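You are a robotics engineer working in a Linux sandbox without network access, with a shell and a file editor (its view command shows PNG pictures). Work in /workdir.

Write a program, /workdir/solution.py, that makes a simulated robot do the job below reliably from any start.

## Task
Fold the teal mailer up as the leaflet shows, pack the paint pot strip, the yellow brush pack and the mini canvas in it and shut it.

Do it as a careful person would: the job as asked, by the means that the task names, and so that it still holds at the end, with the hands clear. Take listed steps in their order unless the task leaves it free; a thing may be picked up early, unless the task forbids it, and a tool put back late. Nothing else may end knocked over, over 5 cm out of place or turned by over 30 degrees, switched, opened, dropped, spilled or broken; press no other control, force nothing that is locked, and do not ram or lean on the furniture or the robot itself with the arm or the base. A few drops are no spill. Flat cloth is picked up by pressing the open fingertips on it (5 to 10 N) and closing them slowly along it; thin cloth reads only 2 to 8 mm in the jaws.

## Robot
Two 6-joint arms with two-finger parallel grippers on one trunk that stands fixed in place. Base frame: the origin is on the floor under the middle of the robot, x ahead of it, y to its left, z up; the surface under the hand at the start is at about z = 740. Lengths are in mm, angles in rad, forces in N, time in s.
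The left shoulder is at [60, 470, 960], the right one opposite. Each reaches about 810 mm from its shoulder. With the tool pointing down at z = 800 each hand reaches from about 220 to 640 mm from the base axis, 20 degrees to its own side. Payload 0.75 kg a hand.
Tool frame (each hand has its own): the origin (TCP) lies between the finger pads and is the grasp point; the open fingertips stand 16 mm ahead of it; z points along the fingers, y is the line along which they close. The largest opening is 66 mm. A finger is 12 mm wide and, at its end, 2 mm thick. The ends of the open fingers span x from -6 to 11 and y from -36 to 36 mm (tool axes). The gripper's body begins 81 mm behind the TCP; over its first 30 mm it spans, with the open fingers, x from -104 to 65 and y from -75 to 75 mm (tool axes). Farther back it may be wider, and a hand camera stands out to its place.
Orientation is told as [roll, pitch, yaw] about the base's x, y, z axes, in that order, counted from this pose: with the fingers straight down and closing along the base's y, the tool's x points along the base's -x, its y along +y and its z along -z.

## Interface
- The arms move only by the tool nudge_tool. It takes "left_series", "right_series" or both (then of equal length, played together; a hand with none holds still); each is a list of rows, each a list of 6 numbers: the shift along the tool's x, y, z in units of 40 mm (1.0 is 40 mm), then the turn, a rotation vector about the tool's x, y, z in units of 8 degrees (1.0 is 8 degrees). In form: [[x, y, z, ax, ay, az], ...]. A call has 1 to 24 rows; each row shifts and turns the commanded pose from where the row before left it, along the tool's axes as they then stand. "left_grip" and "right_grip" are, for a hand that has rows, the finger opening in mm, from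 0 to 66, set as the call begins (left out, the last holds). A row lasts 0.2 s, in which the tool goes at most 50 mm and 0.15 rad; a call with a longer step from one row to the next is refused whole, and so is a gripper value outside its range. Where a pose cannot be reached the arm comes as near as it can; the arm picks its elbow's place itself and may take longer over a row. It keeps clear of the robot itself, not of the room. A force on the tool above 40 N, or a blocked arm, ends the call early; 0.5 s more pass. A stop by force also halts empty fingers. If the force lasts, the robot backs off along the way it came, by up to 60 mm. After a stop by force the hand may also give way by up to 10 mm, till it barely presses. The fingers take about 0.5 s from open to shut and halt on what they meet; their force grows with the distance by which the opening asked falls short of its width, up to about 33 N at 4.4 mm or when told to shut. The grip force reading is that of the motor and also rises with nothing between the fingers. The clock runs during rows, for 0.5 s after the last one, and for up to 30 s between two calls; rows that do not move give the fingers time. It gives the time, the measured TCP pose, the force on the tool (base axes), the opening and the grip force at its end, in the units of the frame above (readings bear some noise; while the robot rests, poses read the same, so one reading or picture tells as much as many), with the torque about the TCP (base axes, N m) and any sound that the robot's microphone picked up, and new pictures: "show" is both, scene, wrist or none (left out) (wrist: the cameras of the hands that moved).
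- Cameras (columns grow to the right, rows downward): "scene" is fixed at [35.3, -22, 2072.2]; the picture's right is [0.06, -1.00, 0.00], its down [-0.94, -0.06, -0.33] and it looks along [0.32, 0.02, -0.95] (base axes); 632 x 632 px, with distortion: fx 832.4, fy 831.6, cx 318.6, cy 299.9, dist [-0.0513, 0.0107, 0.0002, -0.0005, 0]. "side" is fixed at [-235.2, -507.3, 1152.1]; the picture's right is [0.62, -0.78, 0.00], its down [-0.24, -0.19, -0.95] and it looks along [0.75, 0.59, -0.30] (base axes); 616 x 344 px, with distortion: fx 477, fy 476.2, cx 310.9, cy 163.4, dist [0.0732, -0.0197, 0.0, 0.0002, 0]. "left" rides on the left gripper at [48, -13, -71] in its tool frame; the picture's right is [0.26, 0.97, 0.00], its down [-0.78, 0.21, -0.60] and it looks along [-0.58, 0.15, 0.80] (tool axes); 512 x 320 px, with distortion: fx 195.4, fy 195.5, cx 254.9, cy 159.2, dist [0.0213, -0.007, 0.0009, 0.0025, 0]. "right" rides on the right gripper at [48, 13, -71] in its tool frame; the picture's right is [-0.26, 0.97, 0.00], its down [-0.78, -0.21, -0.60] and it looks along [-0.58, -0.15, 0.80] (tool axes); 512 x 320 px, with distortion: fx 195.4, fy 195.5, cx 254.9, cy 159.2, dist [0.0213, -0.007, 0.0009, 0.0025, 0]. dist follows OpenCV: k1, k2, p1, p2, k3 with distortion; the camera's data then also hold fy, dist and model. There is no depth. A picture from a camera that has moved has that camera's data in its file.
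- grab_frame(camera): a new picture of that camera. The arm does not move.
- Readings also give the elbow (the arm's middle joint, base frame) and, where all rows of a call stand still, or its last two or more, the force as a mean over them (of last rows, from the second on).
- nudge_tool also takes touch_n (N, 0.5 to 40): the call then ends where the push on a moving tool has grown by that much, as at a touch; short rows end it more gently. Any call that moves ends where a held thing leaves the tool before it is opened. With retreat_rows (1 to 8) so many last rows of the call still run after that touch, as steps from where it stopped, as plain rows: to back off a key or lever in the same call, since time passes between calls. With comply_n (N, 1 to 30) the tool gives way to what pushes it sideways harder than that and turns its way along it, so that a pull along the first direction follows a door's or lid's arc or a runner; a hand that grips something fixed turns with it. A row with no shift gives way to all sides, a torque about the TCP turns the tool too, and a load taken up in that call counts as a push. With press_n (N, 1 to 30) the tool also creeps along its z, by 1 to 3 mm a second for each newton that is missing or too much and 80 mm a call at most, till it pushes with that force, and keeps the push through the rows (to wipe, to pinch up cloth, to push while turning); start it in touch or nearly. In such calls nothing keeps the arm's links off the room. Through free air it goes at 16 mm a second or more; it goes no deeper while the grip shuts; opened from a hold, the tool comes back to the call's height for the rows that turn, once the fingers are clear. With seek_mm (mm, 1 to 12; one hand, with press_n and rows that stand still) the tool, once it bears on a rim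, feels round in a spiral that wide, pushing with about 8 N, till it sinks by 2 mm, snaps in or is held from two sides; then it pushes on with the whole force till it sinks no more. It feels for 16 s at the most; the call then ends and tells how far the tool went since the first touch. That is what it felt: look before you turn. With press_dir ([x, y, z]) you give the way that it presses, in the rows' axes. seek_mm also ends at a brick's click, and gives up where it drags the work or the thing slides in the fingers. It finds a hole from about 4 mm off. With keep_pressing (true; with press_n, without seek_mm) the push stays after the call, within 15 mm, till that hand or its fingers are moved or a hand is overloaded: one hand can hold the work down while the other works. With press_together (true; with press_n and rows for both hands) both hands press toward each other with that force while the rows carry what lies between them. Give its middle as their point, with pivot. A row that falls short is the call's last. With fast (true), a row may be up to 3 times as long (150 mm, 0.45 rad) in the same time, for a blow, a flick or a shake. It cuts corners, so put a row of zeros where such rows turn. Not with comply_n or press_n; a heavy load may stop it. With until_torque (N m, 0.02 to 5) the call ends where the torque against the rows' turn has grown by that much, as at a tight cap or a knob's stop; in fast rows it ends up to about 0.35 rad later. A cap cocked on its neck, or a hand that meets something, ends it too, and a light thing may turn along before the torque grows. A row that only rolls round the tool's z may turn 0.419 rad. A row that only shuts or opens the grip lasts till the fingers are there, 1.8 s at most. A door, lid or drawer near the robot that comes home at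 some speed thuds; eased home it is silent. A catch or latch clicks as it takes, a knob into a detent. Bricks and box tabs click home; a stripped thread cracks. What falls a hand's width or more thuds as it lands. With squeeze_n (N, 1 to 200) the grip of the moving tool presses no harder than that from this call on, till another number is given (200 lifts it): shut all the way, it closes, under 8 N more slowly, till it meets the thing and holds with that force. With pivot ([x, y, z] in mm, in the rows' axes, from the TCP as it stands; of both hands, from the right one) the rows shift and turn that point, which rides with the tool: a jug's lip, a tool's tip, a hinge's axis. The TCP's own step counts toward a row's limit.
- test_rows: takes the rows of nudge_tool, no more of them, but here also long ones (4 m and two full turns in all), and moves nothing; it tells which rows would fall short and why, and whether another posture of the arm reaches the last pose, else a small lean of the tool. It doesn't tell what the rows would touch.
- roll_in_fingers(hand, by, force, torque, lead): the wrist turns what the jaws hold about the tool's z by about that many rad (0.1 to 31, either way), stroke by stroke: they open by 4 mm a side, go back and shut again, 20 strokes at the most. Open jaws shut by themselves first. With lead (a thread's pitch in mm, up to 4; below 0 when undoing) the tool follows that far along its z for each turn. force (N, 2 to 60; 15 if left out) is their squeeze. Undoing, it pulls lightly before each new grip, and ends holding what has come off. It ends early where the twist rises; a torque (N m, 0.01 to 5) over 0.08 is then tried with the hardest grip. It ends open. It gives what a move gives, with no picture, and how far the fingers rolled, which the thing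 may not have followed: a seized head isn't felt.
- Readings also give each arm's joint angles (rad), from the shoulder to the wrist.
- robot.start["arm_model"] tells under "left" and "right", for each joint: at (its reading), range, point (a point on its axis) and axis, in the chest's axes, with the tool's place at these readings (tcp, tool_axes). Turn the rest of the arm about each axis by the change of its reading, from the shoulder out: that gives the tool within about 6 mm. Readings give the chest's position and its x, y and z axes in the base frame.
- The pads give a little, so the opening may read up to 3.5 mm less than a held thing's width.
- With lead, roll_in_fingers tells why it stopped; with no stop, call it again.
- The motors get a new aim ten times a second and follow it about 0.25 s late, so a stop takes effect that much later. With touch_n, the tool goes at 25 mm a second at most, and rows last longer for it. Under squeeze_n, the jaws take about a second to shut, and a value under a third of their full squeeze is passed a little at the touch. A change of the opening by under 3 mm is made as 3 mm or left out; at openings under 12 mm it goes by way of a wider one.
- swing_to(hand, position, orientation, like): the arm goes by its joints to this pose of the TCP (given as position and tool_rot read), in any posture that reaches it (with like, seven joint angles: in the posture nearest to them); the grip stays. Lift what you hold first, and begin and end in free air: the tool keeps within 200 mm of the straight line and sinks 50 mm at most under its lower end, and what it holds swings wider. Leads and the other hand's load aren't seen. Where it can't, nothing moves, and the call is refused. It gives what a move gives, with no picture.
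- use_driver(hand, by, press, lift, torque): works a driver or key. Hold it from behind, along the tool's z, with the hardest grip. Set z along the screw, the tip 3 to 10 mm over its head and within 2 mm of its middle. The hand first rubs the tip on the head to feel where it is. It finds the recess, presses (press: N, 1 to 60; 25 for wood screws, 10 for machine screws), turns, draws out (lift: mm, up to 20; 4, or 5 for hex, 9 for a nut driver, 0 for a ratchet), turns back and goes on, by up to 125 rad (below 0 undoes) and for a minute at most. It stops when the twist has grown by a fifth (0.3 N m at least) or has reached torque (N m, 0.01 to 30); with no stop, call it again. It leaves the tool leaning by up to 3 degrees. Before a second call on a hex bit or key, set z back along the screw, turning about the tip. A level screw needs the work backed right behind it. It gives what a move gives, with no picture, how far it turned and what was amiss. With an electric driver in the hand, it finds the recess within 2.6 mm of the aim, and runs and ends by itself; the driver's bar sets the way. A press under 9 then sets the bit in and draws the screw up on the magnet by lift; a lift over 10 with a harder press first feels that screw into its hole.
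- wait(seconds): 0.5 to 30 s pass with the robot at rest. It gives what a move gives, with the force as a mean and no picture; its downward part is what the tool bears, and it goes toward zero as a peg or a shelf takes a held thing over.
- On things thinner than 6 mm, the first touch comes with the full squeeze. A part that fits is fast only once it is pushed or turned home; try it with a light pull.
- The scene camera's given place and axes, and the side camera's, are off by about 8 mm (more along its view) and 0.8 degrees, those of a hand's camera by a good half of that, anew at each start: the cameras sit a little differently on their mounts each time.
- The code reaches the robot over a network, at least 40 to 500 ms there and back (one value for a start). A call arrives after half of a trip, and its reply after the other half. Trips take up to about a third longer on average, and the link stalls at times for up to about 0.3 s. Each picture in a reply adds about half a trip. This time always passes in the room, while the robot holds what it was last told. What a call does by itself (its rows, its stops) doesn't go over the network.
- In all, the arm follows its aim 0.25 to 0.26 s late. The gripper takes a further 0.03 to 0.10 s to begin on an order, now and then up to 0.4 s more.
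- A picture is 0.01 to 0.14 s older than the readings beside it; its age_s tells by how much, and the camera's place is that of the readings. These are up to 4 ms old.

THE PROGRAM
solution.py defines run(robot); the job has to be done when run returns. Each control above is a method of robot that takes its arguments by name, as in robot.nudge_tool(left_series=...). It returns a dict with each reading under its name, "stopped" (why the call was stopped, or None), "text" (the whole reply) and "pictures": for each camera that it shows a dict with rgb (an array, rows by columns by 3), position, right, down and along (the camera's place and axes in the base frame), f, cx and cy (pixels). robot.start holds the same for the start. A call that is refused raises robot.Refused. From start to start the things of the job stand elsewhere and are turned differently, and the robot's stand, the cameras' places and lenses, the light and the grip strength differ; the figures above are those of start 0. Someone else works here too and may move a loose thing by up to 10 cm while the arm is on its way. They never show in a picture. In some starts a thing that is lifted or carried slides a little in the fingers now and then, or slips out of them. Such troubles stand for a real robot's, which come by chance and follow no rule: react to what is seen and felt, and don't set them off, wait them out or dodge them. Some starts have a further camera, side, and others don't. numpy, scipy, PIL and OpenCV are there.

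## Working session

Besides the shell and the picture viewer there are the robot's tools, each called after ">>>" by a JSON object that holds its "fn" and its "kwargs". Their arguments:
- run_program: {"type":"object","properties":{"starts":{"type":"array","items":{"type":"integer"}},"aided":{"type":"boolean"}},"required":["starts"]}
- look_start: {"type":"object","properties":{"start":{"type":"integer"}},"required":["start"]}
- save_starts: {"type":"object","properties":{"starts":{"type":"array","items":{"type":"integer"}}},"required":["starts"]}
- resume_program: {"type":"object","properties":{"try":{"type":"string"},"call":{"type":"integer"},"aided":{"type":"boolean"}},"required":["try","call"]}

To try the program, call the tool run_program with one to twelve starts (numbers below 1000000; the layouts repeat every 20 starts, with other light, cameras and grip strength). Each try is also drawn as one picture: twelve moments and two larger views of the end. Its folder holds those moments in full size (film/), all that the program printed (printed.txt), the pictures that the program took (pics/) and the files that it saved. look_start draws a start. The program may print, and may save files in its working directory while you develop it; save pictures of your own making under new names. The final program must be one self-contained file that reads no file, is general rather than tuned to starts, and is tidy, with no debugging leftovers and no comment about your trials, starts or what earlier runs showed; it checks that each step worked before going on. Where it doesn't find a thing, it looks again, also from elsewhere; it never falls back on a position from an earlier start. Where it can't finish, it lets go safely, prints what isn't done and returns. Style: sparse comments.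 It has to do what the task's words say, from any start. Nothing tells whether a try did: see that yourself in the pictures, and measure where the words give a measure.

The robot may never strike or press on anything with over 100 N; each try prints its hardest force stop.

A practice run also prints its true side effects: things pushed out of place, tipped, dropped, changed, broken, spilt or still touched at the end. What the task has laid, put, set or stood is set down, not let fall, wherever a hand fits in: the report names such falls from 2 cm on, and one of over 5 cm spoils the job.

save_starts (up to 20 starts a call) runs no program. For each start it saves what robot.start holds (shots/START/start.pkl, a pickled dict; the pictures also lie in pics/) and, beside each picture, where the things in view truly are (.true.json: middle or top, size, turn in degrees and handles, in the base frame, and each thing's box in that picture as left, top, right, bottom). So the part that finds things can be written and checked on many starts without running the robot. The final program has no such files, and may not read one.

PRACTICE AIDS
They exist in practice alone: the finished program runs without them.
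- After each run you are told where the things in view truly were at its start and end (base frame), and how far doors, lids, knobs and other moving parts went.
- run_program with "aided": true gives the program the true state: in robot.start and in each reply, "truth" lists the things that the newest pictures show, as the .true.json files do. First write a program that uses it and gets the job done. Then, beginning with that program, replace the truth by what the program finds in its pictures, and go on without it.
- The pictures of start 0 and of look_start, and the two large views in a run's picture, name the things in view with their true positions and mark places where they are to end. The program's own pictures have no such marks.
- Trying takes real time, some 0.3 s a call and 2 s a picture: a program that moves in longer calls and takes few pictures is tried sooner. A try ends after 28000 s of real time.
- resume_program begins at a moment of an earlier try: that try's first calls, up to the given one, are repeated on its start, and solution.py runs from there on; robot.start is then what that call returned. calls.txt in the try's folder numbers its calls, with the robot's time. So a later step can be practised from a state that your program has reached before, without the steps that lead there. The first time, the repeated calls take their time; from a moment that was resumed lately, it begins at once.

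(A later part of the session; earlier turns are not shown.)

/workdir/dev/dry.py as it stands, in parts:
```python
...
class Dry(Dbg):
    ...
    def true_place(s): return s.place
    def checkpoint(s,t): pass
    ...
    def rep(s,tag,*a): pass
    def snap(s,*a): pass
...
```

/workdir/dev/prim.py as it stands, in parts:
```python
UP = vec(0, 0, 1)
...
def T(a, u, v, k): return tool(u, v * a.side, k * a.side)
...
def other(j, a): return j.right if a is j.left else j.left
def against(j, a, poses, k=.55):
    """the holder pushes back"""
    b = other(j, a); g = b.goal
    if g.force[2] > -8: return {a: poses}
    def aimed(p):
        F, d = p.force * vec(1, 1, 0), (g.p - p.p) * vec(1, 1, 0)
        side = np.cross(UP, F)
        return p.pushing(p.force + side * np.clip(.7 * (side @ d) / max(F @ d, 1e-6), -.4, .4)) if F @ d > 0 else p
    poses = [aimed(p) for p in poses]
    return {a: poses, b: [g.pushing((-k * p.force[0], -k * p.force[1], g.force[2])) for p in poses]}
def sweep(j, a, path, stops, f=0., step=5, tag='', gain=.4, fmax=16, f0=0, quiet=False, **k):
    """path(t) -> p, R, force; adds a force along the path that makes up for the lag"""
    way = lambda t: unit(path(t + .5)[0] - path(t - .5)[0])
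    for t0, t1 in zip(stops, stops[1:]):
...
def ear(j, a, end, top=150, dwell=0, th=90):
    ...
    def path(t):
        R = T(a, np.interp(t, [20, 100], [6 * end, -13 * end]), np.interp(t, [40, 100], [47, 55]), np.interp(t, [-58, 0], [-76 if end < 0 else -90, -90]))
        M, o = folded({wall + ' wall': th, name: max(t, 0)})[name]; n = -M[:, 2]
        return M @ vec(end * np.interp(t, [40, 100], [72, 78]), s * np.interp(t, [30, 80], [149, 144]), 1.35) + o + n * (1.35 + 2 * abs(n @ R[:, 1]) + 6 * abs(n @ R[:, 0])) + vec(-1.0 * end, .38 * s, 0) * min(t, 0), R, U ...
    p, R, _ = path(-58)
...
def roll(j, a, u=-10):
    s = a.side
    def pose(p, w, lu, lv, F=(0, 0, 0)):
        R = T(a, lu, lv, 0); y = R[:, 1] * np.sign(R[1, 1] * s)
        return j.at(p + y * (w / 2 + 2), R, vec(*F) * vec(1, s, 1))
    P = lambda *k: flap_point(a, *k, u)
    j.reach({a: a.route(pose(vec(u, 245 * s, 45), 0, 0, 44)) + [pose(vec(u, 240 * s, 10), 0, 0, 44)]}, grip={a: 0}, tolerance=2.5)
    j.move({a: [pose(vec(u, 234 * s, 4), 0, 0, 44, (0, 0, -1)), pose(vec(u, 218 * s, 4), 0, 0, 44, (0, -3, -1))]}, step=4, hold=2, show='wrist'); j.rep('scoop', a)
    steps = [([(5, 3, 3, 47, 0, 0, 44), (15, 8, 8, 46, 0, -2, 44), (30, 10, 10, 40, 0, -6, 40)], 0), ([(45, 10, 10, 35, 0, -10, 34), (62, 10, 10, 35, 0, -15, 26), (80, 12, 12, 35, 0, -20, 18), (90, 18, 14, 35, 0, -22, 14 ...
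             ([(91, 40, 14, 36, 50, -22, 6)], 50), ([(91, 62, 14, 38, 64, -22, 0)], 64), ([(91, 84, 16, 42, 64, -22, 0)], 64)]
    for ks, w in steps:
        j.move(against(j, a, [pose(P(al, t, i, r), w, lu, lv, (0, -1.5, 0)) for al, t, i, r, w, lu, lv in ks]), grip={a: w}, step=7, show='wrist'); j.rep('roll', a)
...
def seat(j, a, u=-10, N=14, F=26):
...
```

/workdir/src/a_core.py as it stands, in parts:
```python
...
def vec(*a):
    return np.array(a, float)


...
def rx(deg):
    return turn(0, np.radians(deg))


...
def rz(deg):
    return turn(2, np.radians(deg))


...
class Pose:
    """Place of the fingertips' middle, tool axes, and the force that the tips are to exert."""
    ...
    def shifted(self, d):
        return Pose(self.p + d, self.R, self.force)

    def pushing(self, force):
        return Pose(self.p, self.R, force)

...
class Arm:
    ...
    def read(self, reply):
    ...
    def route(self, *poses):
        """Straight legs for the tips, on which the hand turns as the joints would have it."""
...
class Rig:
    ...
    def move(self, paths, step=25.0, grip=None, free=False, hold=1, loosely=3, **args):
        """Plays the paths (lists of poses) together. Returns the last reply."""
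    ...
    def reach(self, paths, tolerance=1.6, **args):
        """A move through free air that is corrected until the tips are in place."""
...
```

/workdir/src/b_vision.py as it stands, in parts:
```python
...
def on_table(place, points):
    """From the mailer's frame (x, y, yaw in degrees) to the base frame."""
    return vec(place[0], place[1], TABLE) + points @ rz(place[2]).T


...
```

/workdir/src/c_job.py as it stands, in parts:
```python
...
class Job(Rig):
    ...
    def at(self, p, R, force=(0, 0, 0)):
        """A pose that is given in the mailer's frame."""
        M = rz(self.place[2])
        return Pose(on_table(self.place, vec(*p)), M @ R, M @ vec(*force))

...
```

>>> {"fn": "resume_program", "kwargs": {"try": "048_start16", "call": 176, "aided": true}}

```text
start 16: the program ran to its end; ended at 582 s after 84 calls; force stops 0; side effects: kit box is still touched; picture: runs/050_start16/film.png
truly, at the start (base frame, mm): teal mailer middle [350.0, -20.0, 741.0], turned -93.0 degrees; paint pot strip middle [442.0, 382.0, 749.0], turned 10.0 degrees; teal mailer inside top [354.0, -20.0, 743.0], turned -93.0 degrees; yellow brush pack middle [593.0, -249.0, 748.0], turned 50.0 degrees; mini canvas middle [454.0, -358.0, 748.0], turned 92.0 degrees; teal mailer left wall top middle [360.0, 146.0, 741.0], turned to 0.0 degrees (shut 90.0, open 0.0); teal mailer left inner wall middle [362.0, 178.0, 741.0], turned to 0.0 degrees (shut 90.0, open 0.0); teal mailer left outer wall middle [358.0, 113.0, 741.0], turned to 0.0 degrees (shut 90.0, open 0.0); teal mailer left back ear middle [447.0, 102.0, 741.0], turned to 0.0 degrees (shut 90.0, open 0.0); teal mailer left front ear middle [268.0, 112.0, 741.0], turned to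 -0.0 degrees (shut 90.0, open 0.0); teal mailer left lid wing middle [538.0, 83.0, 741.0], turned to 0.0 degrees (shut 90.0, open 0.0); teal mailer back wall middle [441.0, -25.0, 741.0], turned to -0.0 degrees (shut 90.0, open 0.0); teal mailer right wall top middle [341.0, -185.0, 741.0], turned to 0.0 degrees (shut 90.0, open 0.0); teal mailer right inner wall middle [339.0, -218.0, 741.0], turned to 0.0 degrees (shut 90.0, open 0.0); teal mailer right outer wall middle [343.0, -153.0, 741.0], turned to 0.0 degrees (shut 90.0, open 0.0); teal mailer right back ear middle [433.0, -152.0, 741.0], turned to 0.0 degrees (shut 90.0, open 0.0)
truly, at the end (base frame, mm): teal mailer middle [425.0, 25.0, 741.0], turned -86.0 degrees; paint pot strip middle [445.0, 358.0, 749.0], turned 11.0 degrees; teal mailer inside top [429.0, 26.0, 743.0], turned -86.0 degrees; yellow brush pack middle [593.0, -249.0, 748.0], turned 50.0 degrees; mini canvas middle [454.0, -358.0, 748.0], turned 92.0 degrees; teal mailer left front ear middle [383.0, 127.0, 770.0], turned to 81.0 degrees (shut 90.0, open 0.0); teal mailer front wall middle [364.0, 21.0, 771.0], turned to 89.7 degrees (shut 90.0, open 0.0); teal mailer right outer wall middle [435.0, -107.0, 742.0], turned to 0.2 degrees (shut 90.0, open 0.0); teal mailer left lid wing middle [476.0, 143.0, 862.0], turned to 4.4 degrees (shut 90.0, open 0.0); teal mailer right front ear middle [380.0, -105.0, 770.0], turned to 14.1 degrees (shut 90.0, open 0.0); teal mailer back wall middle [487.0, 30.0, 771.0], turned to 89.9 degrees (shut 90.0, open 0.0); teal mailer left back ear middle [451.0, 131.0, 770.0], turned to 82.6 degrees (shut 90.0, open 0.0); teal mailer left outer wall middle [415.0, 158.0, 742.0], turned to 0.0 degrees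 (shut 90.0, open 0.0); teal mailer right back ear middle [515.0, -88.0, 770.0], turned to -43.9 degrees (shut 90.0, open 0.0); teal mailer right wall top middle [438.0, -140.0, 742.0], turned to -0.1 degrees (shut 90.0, open 0.0); teal mailer left wall top middle [412.0, 191.0, 742.0], turned to 0.3 degrees (shut 90.0, open 0.0)
truly, parts that move: teal mailer left wall top turns from 90 (shut) to 0 (open) degrees: 0 at the start, -0.1 to 11.2 on the way, 0.3 at the end; teal mailer left inner wall turns from 90 (shut) to 0 (open) degrees: 0 at the start, 0 to 10.9 on the way, 0.5 at the end; teal mailer left outer wall turns from 90 (shut) to 0 (open) degrees: 0 at the start, -0.1 to 3.7 on the way, 0 at the end; teal mailer left back ear turns from 90 (shut) to 0 (open) degrees: 0 at the start, -44.3 to 143 on the way, 82.6 at the end; teal mailer left front ear turns from 90 (shut) to 0 (open) degrees: -0 at the start, -38.1 to 140 on the way, 81 at the end; teal mailer left lid wing turns from 90 (shut) to 0 (open) degrees: 0 at the start, 0 to 4.6 on the way, 4.4 at the end; teal mailer back wall turns from 90 (shut) to 0 (open) degrees: -0 at the start, -0 to 97.1 on the way, 89.9 at the end; teal mailer right wall top turns from 90 (shut) to 0 (open) degrees: 0 at the start, -0.1 to 2.4 on the way, -0.1 at the end
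0 -3] w0 | box [ 1.  -0.1  0. ] t0 z0 bw=86 fw=87 lbe=-44 lfe=81 rbe=-44 rfe=14
231 left back ear 140 f 1.8 lag -0.2 L [30.7 69.7 19.6] e[0.9 0.6 1.7] F[-4  4  2] w0 | box [-0.9  1.1  1. ] t0 z0 bw=90 fw=87 lbe=141 lfe=81 rbe=-44 rfe=14
233 back 68 f 0.0 lag 0.8 L [ 23.2 122.6  14.7] e[1.5 0.3 0.1] F[-1 -1 -3] w0 | box [-0.9  1.1  1. ] t0 z0 bw=90 fw=87 lbe=83 lfe=79 rbe=-44 rfe=14
235 snap box [-0.9  1.1  1. ] t0 z0 bw=90 fw=87 lbe=83 lfe=79 rbe=-44 rfe=14
235 checkpoint ears
239 in L [ -8.1 206.7   5.5] e[-0.1 -2.3  0.3] F[-5  9  6] w37 | box [0. 0. 0.] t0 z0 bw=90 fw=87 lbe=83 lfe=79
240 sink L [ -8.2 207.1   5.3] e[-0.2 -1.9  0.1] F[ 2  5 14] w37 | box [0. 0. 0.] t0 z0 bw=90 fw=87 lbe=83 lfe=79
242 peel 30 f 2.3 lag 2.7 L [ -6.2 201.3  34. ] e[ 2.   2.3 -1.8] F[-2  8 -2] w38 | box [-0.1 -1.   0. ] t0 z0 bw=90 fw=87 lbe=83 lfe=79 liw=10 low=4 lwt=11
244 off box [ 0.9 -1.1 -1. ] t0 z0 bw=90 fw=87 lfe=79
244 checkpoint peeled
246 scoop L [ -1.6 219.4   8.4] e[ 8.4 -0.1  5.8] F[-2  4 14] w0 | box [ 0.9 -1.1 -1. ] t0 z0 bw=90 fw=87 lbe=83 lfe=79
247 roll L [ -9.9 186.7  64.1] e[ 0.1 -1.5  0.7] F[-1  1 -4] w0 | box [ 0.9 -1.1 -1. ] t0 z0 bw=90 fw=87 lbe=83 lfe=79
248 roll L [-10.7  84.2  97.4] e[-0.8 -1.9  0.3] F[-2  4  1] w0 | box [ 0.9 -1.1 -1. ] t0 z0 bw=90 fw=87 lbe=83 lfe=79
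249 roll L [-10.5  94.1  85.2] e[-1.  -2.1  0.1] F[-2  4  1] w50 | box [ 0.9 -1.1 -1. ] t0 z0 bw=90 fw=87 lbe=83 lfe=79
250 roll L [-10.8  92.2  73.2] e[-0.8 -1.3 -0.7] F[-2  5  1] w64 | box [ 0.9 -1.1 -1. ] t0 z0 bw=90 fw=87 lbe=83 lfe=79
251 roll L [-10.7  86.9  54.4] e[-0.7 -1.  -0.5] F[-1  3  1] w64 | box [-0.1 -1.  -1. ] t0 z0 bw=90 fw=87 lbe=83 lfe=79
252 close L [-10.3  80.1  42.1] e[-0.3  2.1 -3.9] F[-2  5  1] w56 | box [-0.1 -1.  -1. ] t0 z0 bw=90 fw=87 lbe=83 lfe=82
253 close L [-11.9  83.7  28.8] e[-1.9  1.2 -4.2] F[ 0 -1  2] w46 | box [-0.1 -1.  -1. ] t0 z0 bw=90 fw=87 lbe=83 lfe=83
254 close L [-11.7  88.5  19.6] e[-1.7  1.5 -3.4] F[ 0 -1  2] w38 | box [-0.1 -1.  -1. ] t0 z0 bw=90 fw=87 lbe=83 lfe=82
255 close L [-10.9  94.3  12.6] e[-0.9  2.3 -3.4] F[ 0 -1  2] w28 | box [-0.1 -1.  -1. ] t0 z0 bw=90 fw=87 lbe=83 lfe=82
256 close L [-10.7 100.2  11.7] e[-0.7  0.2 -2.3] F[ 4 -7  0] w2 | box [-0.1 -1.  -1. ] t0 z0 bw=90 fw=88 lbe=83 lfe=88
257 down L [-10.7 101.5   9.7] e[-0.   1.3 -2. ] F[ 4 -4 25] w2 | box [-0.1 -1.   0. ] t0 z0 bw=90 fw=90 lbe=83 lfe=87
260 up L [-17.6 100.9  89.7] e[ 0.4 -0.1 -0.3] F[ 0 -1 -2] w30 | box [-0.1 -1.  -1. ] t0 z0 bw=90 fw=90 lbe=83 lfe=81
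```

```bash
cd /workdir && head -15 runs/050_start16/lines.txt | cut -c1-220
```

```text
183 hold L [-2.3 44.6  6.7] e[-0.3  0.1  0. ] F[ 2 -3 17] w0 | box [ 1.1 -0.9  0. ] t0 z0 bw=86 fw=95 lbe=-44 lfe=-38 rfe=-38
190 right front ear 138 f 5.0 lag 34.6 R [ -5.2 -95.8  15. ] e[ 23.5 -25.4  -2.8] F[ -1 -21   8] w0 | box [27.  20.4 16. ] t0 z1 bw=86 fw=97 lbe=-44 lfe=-38 rfe=26 row=-1
192 back 68 f 0.0 lag 0.5 R [ -19.7 -123.6   14.3] e[ 2.  -1.3 -0.4] F[ 4  2 -4] w0 | box [27.  19.4 16. ] t0 z0 bw=86 fw=95 lbe=-44 lfe=-38 rfe=4
200 right back ear 140 f 3.6 lag -2.9 R [ 39.9 -75.   22.2] e[10.1 -5.9  4.3] F[-1 -5  4] w0 | box [11.5 10.6  7. ] t0 z0 bw=86 fw=86 lbe=-44 lfe=-38 rbe=-44 rfe=39
202 back 68 f 0.0 lag 0.7 R [  22.6 -122.9   15.8] e[ 0.8 -0.6  1.1] F[ 0  0 -3] w0 | box [11.5 10.6  7. ] t0 z0 bw=86 fw=87 lbe=-44 lfe=-38 rbe=-44 rfe=14
206 snap box [11.5 10.6  7. ] t0 z0 bw=86 fw=87 rbe=-44 rfe=14
214 hold R [ -3.3 -46.    5. ] e[ 0.4 -0.3  0. ] F[ 1  0 24] w0 | box [1.1 0.9 0. ] t0 z0 bw=86 fw=87 lfe=-38 rbe=-44 rfe=14
221 left front ear 138 f 1.9 lag 0.3 L [-28.3  70.4  17. ] e[ 0.4  0.1 -0.8] F[ 4 -2 -4] w0 | box [ 1.  -0.1  0. ] t0 z0 bw=86 fw=88 lbe=-44 lfe=140 rbe=-44 rfe=14
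223 back 68 f 0.0 lag 0.6 L [-21.  123.2  14.7] e[0.7 0.9 0.1] F[ 3  0 -3] w0 | box [ 1.  -0.1  0. ] t0 z0 bw=86 fw=87 lbe=-44 lfe=81 rbe=-44 rfe=14
231 left back ear 140 f 1.8 lag -0.2 L [30.7 69.7 19.6] e[0.9 0.6 1.7] F[-4  4  2] w0 | box [-0.9  1.1  1. ] t0 z0 bw=90 fw=87 lbe=141 lfe=81 rbe=-44 rfe=14
233 back 68 f 0.0 lag 0.8 L [ 23.2 122.6  14.7] e[1.5 0.3 0.1] F[-1 -1 -3] w0 | box [-0.9  1.1  1. ] t0 z0 bw=90 fw=87 lbe=83 lfe=79 rbe=-44 rfe=14
235 snap box [-0.9  1.1  1. ] t0 z0 bw=90 fw=87 lbe=83 lfe=79 rbe=-44 rfe=14
235 checkpoint ears
239 in L [ -8.1 206.7   5.5] e[-0.1 -2.3  0.3] F[-5  9  6] w37 | box [0. 0. 0.] t0 z0 bw=90 fw=87 lbe=83 lfe=79
240 sink L [ -8.2 207.1   5.3] e[-0.2 -1.9  0.1] F[ 2  5 14] w37 | box [0. 0. 0.] t0 z0 bw=90 fw=87 lbe=83 lfe=79
```

```bash
cd /workdir && python3 - <<'EOF'
s=open('dev/prim.py').read()
s=s.replace("end * np.interp(t, [40, 100], [72, 78])","end * np.interp(t, [-10, 60, 100], [71, 84, 82])")
a=s.index("    j.reach({a: a.route(pose(vec(u, 245"); b=s.index("    for ks, w in steps:")
s=s[:a]+'''    b = other(j, a); g = b.goal
    j.reach({a: a.route(pose(vec(u, 250 * s, 50), 0, 0, 46)) + [pose(vec(u, 243 * s, 13), 0, 0, 46)]}, grip={a: 0}, tolerance=2.5)
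    def tipped(deg):
        M = rz(j.place[2]) @ rx(deg * s) @ rz(-j.place[2]); o = on_table(j.place, vec(0, -103 * s, 0))
        return Pose(o + M @ (g.p - o) + UP * deg * .5, M @ g.R)
    j.move({b: [tipped(0), tipped(6.5)]}, step=4, hold=2, show='wrist'); j.snap(a.name); j.rep('tipped', b)
    j.move({a: pose(vec(u, 212 * s, 14), 0, 0, 46)}, step=5, hold=1, show='wrist'); j.rep('scoop', a)
    j.move({a: [pose(P(12, 6, 6, 44), 0, -2, 44), pose(P(16, 7, 7, 42), 0, -3, 43)], b: [tipped(0), g]}, step=5, show='wrist'); j.rep('down', a, b)
    steps = [([(30, 10, 10, 38, 0, -6, 40), (45, 10, 10, 35, 0, -10, 34), (62, 10, 10, 35, 0, -15, 26), (80, 12, 12, 35, 0, -20, 18), (90, 18, 14, 35, 0, -22, 14)], 0),
             ([(91, 40, 14, 36, 50, -22, 6)], 50), ([(91, 62, 14, 38, 64, -22, 0)], 64), ([(91, 84, 16, 42, 64, -22, 0)], 64)]
'''+s[b:]
s+='''def clasp(j, b, F=15, v=50, z=20):
    R = T(b, 0, 20, 90); P = lambda h: j.at((-61.5, v * b.side, z), R).shifted(-(rz(j.place[2]) @ R)[:, 2] * h)
    j.reach({b: b.route(P(75))}, grip={b: 44}, tolerance=3)
    j.reach({b: P(0)}, step=12)
    j.move({b: P(0)}, grip={b: 0}, hold=4)
    j.move({b: b.pose().pushing(UP * -F)}, step=4, show='wrist'); j.rep('clasp', b)
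def unclasp(j, b):
    g = b.goal.pushing((0, 0, 0))
    j.move({b: g}, hold=1)
    j.move({b: g}, grip={b: 30}, hold=2)
    j.move({b: g.shifted(g.R[:, 2] * -85)}, step=15, free=True)
def press(j, a, u=-10):
    R = T(a, -22, 0, 0)
    j.reach({a: j.at((u, 99 * a.side, 74), R)}, grip={a: 0})
    for F in (8, 18):
        j.move({a: j.at((u, 99 * a.side, 63), R, (0, 0, -F))}, step=4, hold=3, show='wrist'); j.rep('press %d' % F, a)
    j.move({a: [j.at((u, 99 * a.side, 65), R), j.at((u - 20, 110 * a.side, 120), R)]}, step=8, show='wrist'); j.rep('up')
'''
open('dev/prim.py','w').write(s)
s=open('dev/stages.py').read()
s+='''def ears3(j):
    L, R = j.arms
    for a, b in ((R, L), (L, R)):
        j.move({a: a.route(j.at((-60, 240 * a.side, 150), T(a, 0, 30, -90))), b: b.route(j.at((-62, 100 * b.side, 130), T(b, 0, 20, 90)))}, free=True)
        clasp(j, b)
        ear(j, a, -1, 140, 4)
        ear(j, a, 1, 140, 4)
        if a is R: unclasp(j, b); j.snap('scene'); j.place = j.true_place()
'''
open('dev/stages.py','w').write(s)
EOF
cat > dev/x28.py <<'EOF'
def experiment(j):
    L, R = j.arms
    j.mute = ('left lid wing', 'right lid wing', 'tuck flap', 'right wall top', 'left wall top', 'lid', 'left outer wall')
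    ears3(j)
    j.snap('scene'); j.place = j.true_place()
    j.checkpoint('ears')
    a, b = L, R
    j.mute = ('left lid wing', 'right lid wing', 'tuck flap', 'right wall top', 'right back ear', 'right front ear', 'lid')
    roll(j, a)
    j.checkpoint('over')
    seat(j, a)
EOF
dev/mk x28 && python3 dev/dry.py "[(415,15,-2)]" "{'back wall':90}" | awk '{k=$2 $3; if(k!=p)print; p=k}' ;  dev/mk x28 runs/048_start16/state_front.txt
```

```text
7 ear 778   right J5min 32 jump 16 elbow 123 J46 157
8 sweep 742   right J5min 35 jump 2 elbow 128 J46 161
62 roll 808 L.d405/tuck flap 10 
65 seat 818 L.d405/tuck flap 10 
70 seat 819 L.d405/lid 10 L.d405/left lid wing 10 
71 seat 820 L.d405/lid 10 L.d405/left lid wing 10 
72 seat 822 L.d405/lid 10 L.d405/left lid wing 10 
73 seat 823 L.d405/left lid wing 10 L.d405/lid 10 L.d405/tuck flap 12 
done (415, 15, -2) 73
```

>>> {"fn": "resume_program", "kwargs": {"try": "048_start16", "call": 176, "aided": true}}

```text
start 16: the program ran to its end; ended at 569 s after 81 calls; force stops 0; side effects: kit box front is still touched; picture: runs/051_start16/film.png
truly, at the start (base frame, mm): teal mailer middle [350.0, -20.0, 741.0], turned -93.0 degrees; paint pot strip middle [442.0, 382.0, 749.0], turned 10.0 degrees; teal mailer inside top [354.0, -20.0, 743.0], turned -93.0 degrees; yellow brush pack middle [593.0, -249.0, 748.0], turned 50.0 degrees; mini canvas middle [454.0, -358.0, 748.0], turned 92.0 degrees; teal mailer left wall top middle [360.0, 146.0, 741.0], turned to 0.0 degrees (shut 90.0, open 0.0); teal mailer left inner wall middle [362.0, 178.0, 741.0], turned to 0.0 degrees (shut 90.0, open 0.0); teal mailer left outer wall middle [358.0, 113.0, 741.0], turned to 0.0 degrees (shut 90.0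, open 0.0); teal mailer left back ear middle [447.0, 102.0, 741.0], turned to 0.0 degrees (shut 90.0, open 0.0); teal mailer left front ear middle [268.0, 112.0, 741.0], turned to -0.0 degrees (shut 90.0, open 0.0); teal mailer left lid wing middle [538.0, 83.0, 741.0], turned to 0.0 degrees (shut 90.0, open 0.0); teal mailer back wall middle [441.0, -25.0, 741.0], turned to -0.0 degrees (shut 90.0, open 0.0); teal mailer right wall top middle [341.0, -185.0, 741.0], turned to 0.0 degrees (shut 90.0, open 0.0); teal mailer right inner wall middle [339.0, -218.0, 741.0], turned to 0.0 degrees (shut 90.0, open 0.0); teal mailer right outer wall middle [343.0, -153.0, 741.0], turned to 0.0 degrees (shut 90.0, open 0.0); teal mailer right back ear middle [433.0, -152.0, 741.0], turned to 0.0 degrees (shut 90.0, open 0.0)
truly, at the end (base frame, mm): teal mailer middle [413.0, 12.0, 741.0], turned -94.0 degrees; paint pot strip middle [440.0, 352.0, 749.0], turned 10.0 degrees; teal mailer inside top [417.0, 11.0, 743.0], turned -94.0 degrees; yellow brush pack middle [593.0, -249.0, 748.0], turned 50.0 degrees; mini canvas middle [454.0, -358.0, 748.0], turned 92.0 degrees; teal mailer left inner wall middle [421.0, 122.0, 804.0], turned to 51.0 degrees (shut 90.0, open 0.0); teal mailer front wall middle [351.0, 16.0, 771.0], turned to 89.9 degrees (shut 90.0, open 0.0); teal mailer right front ear middle [371.0, -90.0, 770.0], turned to 81.3 degrees (shut 90.0, open 0.0); teal mailer left wall top middle [423.0, 150.0, 791.0], turned to 57.7 degrees (shut 90.0, open 0.0); teal mailer left front ear middle [386.0, 115.0, 770.0], turned to 86.9 degrees (shut 90.0, open 0.0); teal mailer left outer wall middle [422.0, 133.0, 765.0], turned to 51.5 degrees (shut 90.0,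 open 0.0); teal mailer left lid wing middle [489.0, 120.0, 862.0], turned to 4.5 degrees (shut 90.0, open 0.0); teal mailer right outer wall middle [403.0, -121.0, 742.0], turned to 0.8 degrees (shut 90.0, open 0.0); teal mailer right back ear middle [442.0, -94.0, 771.0], turned to 83.0 degrees (shut 90.0, open 0.0); teal mailer right wall top middle [401.0, -154.0, 742.0], turned to 1.2 degrees (shut 90.0, open 0.0); teal mailer lid middle [482.0, 7.0, 860.0], turned to 0.1 degrees (shut 90.0, open 0.0)
truly, parts that move: teal mailer left wall top turns from 90 (shut) to 0 (open) degrees: 0 at the start, -0.1 to 99.5 on the way, 57.7 at the end; teal mailer left inner wall turns from 90 (shut) to 0 (open) degrees: 0 at the start, 0 to 94.4 on the way, 51 at the end; teal mailer left outer wall turns from 90 (shut) to 0 (open) degrees: 0 at the start, 0 to 90.4 on the way, 51.5 at the end; teal mailer left back ear turns from 90 (shut) to 0 (open) degrees: 0 at the start, -44.3 to 139 on the way, 84 at the end; teal mailer left front ear turns from 90 (shut) to 0 (open) degrees: -0 at the start, -37.8 to 139.8 on the way, 86.9 at the end; teal mailer left lid wing turns from 90 (shut) to 0 (open) degrees: 0 at the start, 0 to 4.6 on the way, 4.5 at the end; teal mailer back wall turns from 90 (shut) to 0 (open) degrees: -0 at the start, -0 to 92.8 on the way, 86.2 at the end; teal mailer right wall top turns from 90 (shut) to 0 (open) degrees: 0 at the start, 0 to 1.2 on the way, 1.2 at the end
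0 lbe=-44 lfe=81 rbe=83 rfe=81
232 left back ear 140 f 1.6 lag 0.5 L [28.4 68.5 22. ] e[-1.4 -0.6  0.1] F[-3  3  2] w0 | box [-1.9 -2.1  0. ] t0 z1 bw=90 fw=90 lbe=138 lfe=81 rbe=83 rfe=81
234 back 68 f 0.0 lag -0.3 L [ 21.9 122.   22.4] e[ 0.1 -0.3 -1. ] F[-2  0 -3] w0 | box [-1.9 -2.1  0. ] t0 z1 fw=90 lbe=80 lfe=81 rbe=83 rfe=81
236 snap box [-1.9 -2.1  0. ] t0 z1 fw=90 lbe=80 lfe=81 rbe=83 rfe=81
236 checkpoint ears
242 snap box [0. 0. 0.] t7 z15 bw=90 fw=90 lfe=81 riw=1 row=4
242 tipped R [-61.7 -49.3  29.1] e[-0.6  0.4 -0.3] F[ 3  5 -3] w2 | box [0. 0. 0.] t7 z15 bw=90 fw=90 lfe=81 riw=1 row=4
243 scoop L [ -7.2 215.7  12.9] e[2.8 2.3 0.4] F[-4  2  6] w0 | box [0. 0. 0.] t7 z15 bw=90 fw=90 lbe=80 lfe=81 row=4
244 down L [ -9.4 209.6  35.3] e[ 0.6  4.6 -3.1] F[ 4  1 -3] w0 | R [-60.7 -48.2  19.9] e[ 0.4 -1.1 -0. ] F[-1 -3 20] w2 | box [0. 0. 0.] t0 z1 bw=90 fw=90 lbe=80 lfe=81 liw=9 low=15 lwt=10 row=1
245 roll L [-10.4  87.1  96.7] e[-0.5  1.  -0.4] F[-2  5  2] w0 | box [0.9 1.1 0. ] t0 z0 fw=90 lbe=89 lfe=89 liw=8 low=87 lwt=32 row=1
246 roll L [-10.   91.7  87.9] e[-0.6 -4.5  2.9] F[-3  4  3] w50 | box [0.9 1.1 0. ] t0 z0 fw=90 lbe=90 lfe=90 liw=13 low=90 lwt=47 row=1
247 roll L [-10.7  88.8  76.4] e[-0.7 -4.8  2.5] F[-2  2  2] w64 | box [0.9 1.1 0. ] t0 z0 fw=90 lbe=90 lfe=90 liw=13 low=90 lwt=68 row=1
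248 roll L [-10.3  86.9  55.4] e[-0.3 -1.1  0.5] F[-3  5  4] w64 | box [0.9 1.1 0. ] t0 z0 bw=86 fw=90 lbe=90 lfe=90 liw=12 low=90 lwt=92 row=1
248 checkpoint over
249 close L [-9.7 81.6 44.2] e[ 0.3  3.6 -1.8] F[-2  4  4] w56 | box [0.9 1.1 0. ] t0 z0 bw=86 fw=90 lbe=90 lfe=90 liw=17 low=90 lwt=99 row=1
250 close L [-11.2  82.8  32.3] e[-1.2  0.3 -0.7] F[ 1 -2  4] w47 | box [0.9 1.1 0. ] t0 z0 bw=86 fw=90 lbe=90 lfe=90 liw=32 low=90 lwt=100 row=1
251 close L [-11.7  87.1  21.4] e[-1.7  0.1 -1.6] F[ 1 -2  4] w37 | box [0.9 1.1 0. ] t0 z0 bw=86 fw=90 lbe=90 lfe=90 liw=49 low=90 lwt=99 row=1
252 close L [-11.1  90.8  16.7] e[-1.1 -1.2  0.7] F[ 0 -1  6] w28 | box [1.  0.1 0. ] t0 z0 bw=86 fw=90 lbe=90 lfe=90 liw=59 low=90 lwt=99 row=1
253 close L [-11.3  94.8  17.4] e[-1.3 -5.2  3.4] F[ 2 -6  1] w20 | box [0.9 1.1 0. ] t0 z0 bw=86 fw=90 lbe=89 lfe=90 liw=82 low=89 lwt=84 row=1
254 down L [-11.6  95.2  17.2] e[-0.3  0.4 -0.1] F[ 2 -1 24] w20 | box [0.9 1.1 0. ] t0 z0 bw=86 fw=90 lbe=89 lfe=90 liw=85 low=89 lwt=82 row=1
257 up L [-18.7  98.6  87.1] e[-0.7  2.7 -2.9] F[ 0  0 -3] w30 | box [0.9 1.1 0. ] t0 z1 fw=90 lbe=84 lfe=87 liw=51 low=52 lwt=58 row=1
```

```bash
cd /workdir && head -15 runs/051_start16/lines.txt | cut -c1-220
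```

```text
182 clasp L [-61.4  49.5  21. ] e[-0.2 -0.   0. ] F[ 3 -2 18] w2 | box [-0.9 -2.   0. ] t0 z1 bw=86 fw=90 lbe=-44 lfe=-38 rfe=-38
190 right front ear 140 f 1.4 lag -0.5 R [-29.8 -68.4  22.6] e[0.  0.8 0.7] F[ 5  2 -3] w0 | box [-0.9 -2.   0. ] t0 z1 bw=86 fw=90 lfe=-38 rbe=-44 rfe=141
192 back 68 f 0.0 lag -0.2 R [ -19.9 -122.8   22.4] e[ 1.8 -0.5 -1. ] F[ 4  2 -3] w0 | box [-0.9 -2.  -1. ] t0 z1 bw=86 fw=90 lfe=-38 rbe=-44 rfe=82
200 right back ear 140 f 1.4 lag -0.1 R [ 30.1 -69.3  21.4] e[ 0.3 -0.1 -0.4] F[-4 -3  3] w0 | box [-1.9 -1.1 -1. ] t0 z1 bw=90 fw=90 lfe=-38 rbe=143 rfe=81
202 back 68 f 0.0 lag 0.5 R [  23.2 -122.3   23.3] e[ 1.4  0.  -0.2] F[-1  0 -3] w0 | box [-1.9 -1.1 -1. ] t0 z1 bw=90 fw=90 lfe=-38 rbe=83 rfe=81
207 snap box [ 0.1 -2.  -1. ] t0 z0 fw=90 lfe=-38 rbe=83 rfe=81
215 clasp R [-62.9 -50.   20.2] e[ 0.1 -0.8  0.3] F[-2 -3 18] w2 | box [-0.9 -1.1  0. ] t0 z1 bw=90 fw=90 lfe=-38 rbe=83 rfe=81
222 left front ear 140 f 2.3 lag -0.9 L [-29.9  68.   21.1] e[-0.2 -1.2 -0.8] F[ 5 -1 -3] w0 | box [-0.9 -1.1  0. ] t0 z0 bw=90 fw=90 lbe=-44 lfe=139 rbe=83 rfe=81
224 back 68 f 0.0 lag -1.2 L [-20.5 121.5  23.3] e[ 1.3 -0.8 -0.2] F[ 3 -1 -3] w0 | box [-0.9 -1.1  0. ] t0 z1 fw=90 lbe=-44 lfe=81 rbe=83 rfe=81
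232 left back ear 140 f 1.6 lag 0.5 L [28.4 68.5 22. ] e[-1.4 -0.6  0.1] F[-3  3  2] w0 | box [-1.9 -2.1  0. ] t0 z1 bw=90 fw=90 lbe=138 lfe=81 rbe=83 rfe=81
234 back 68 f 0.0 lag -0.3 L [ 21.9 122.   22.4] e[ 0.1 -0.3 -1. ] F[-2  0 -3] w0 | box [-1.9 -2.1  0. ] t0 z1 fw=90 lbe=80 lfe=81 rbe=83 rfe=81
236 snap box [-1.9 -2.1  0. ] t0 z1 fw=90 lbe=80 lfe=81 rbe=83 rfe=81
236 checkpoint ears
242 snap box [0. 0. 0.] t7 z15 bw=90 fw=90 lfe=81 riw=1 row=4
242 tipped R [-61.7 -49.3  29.1] e[-0.6  0.4 -0.3] F[ 3  5 -3] w2 | box [0. 0. 0.] t7 z15 bw=90 fw=90 lfe=81 riw=1 row=4
```

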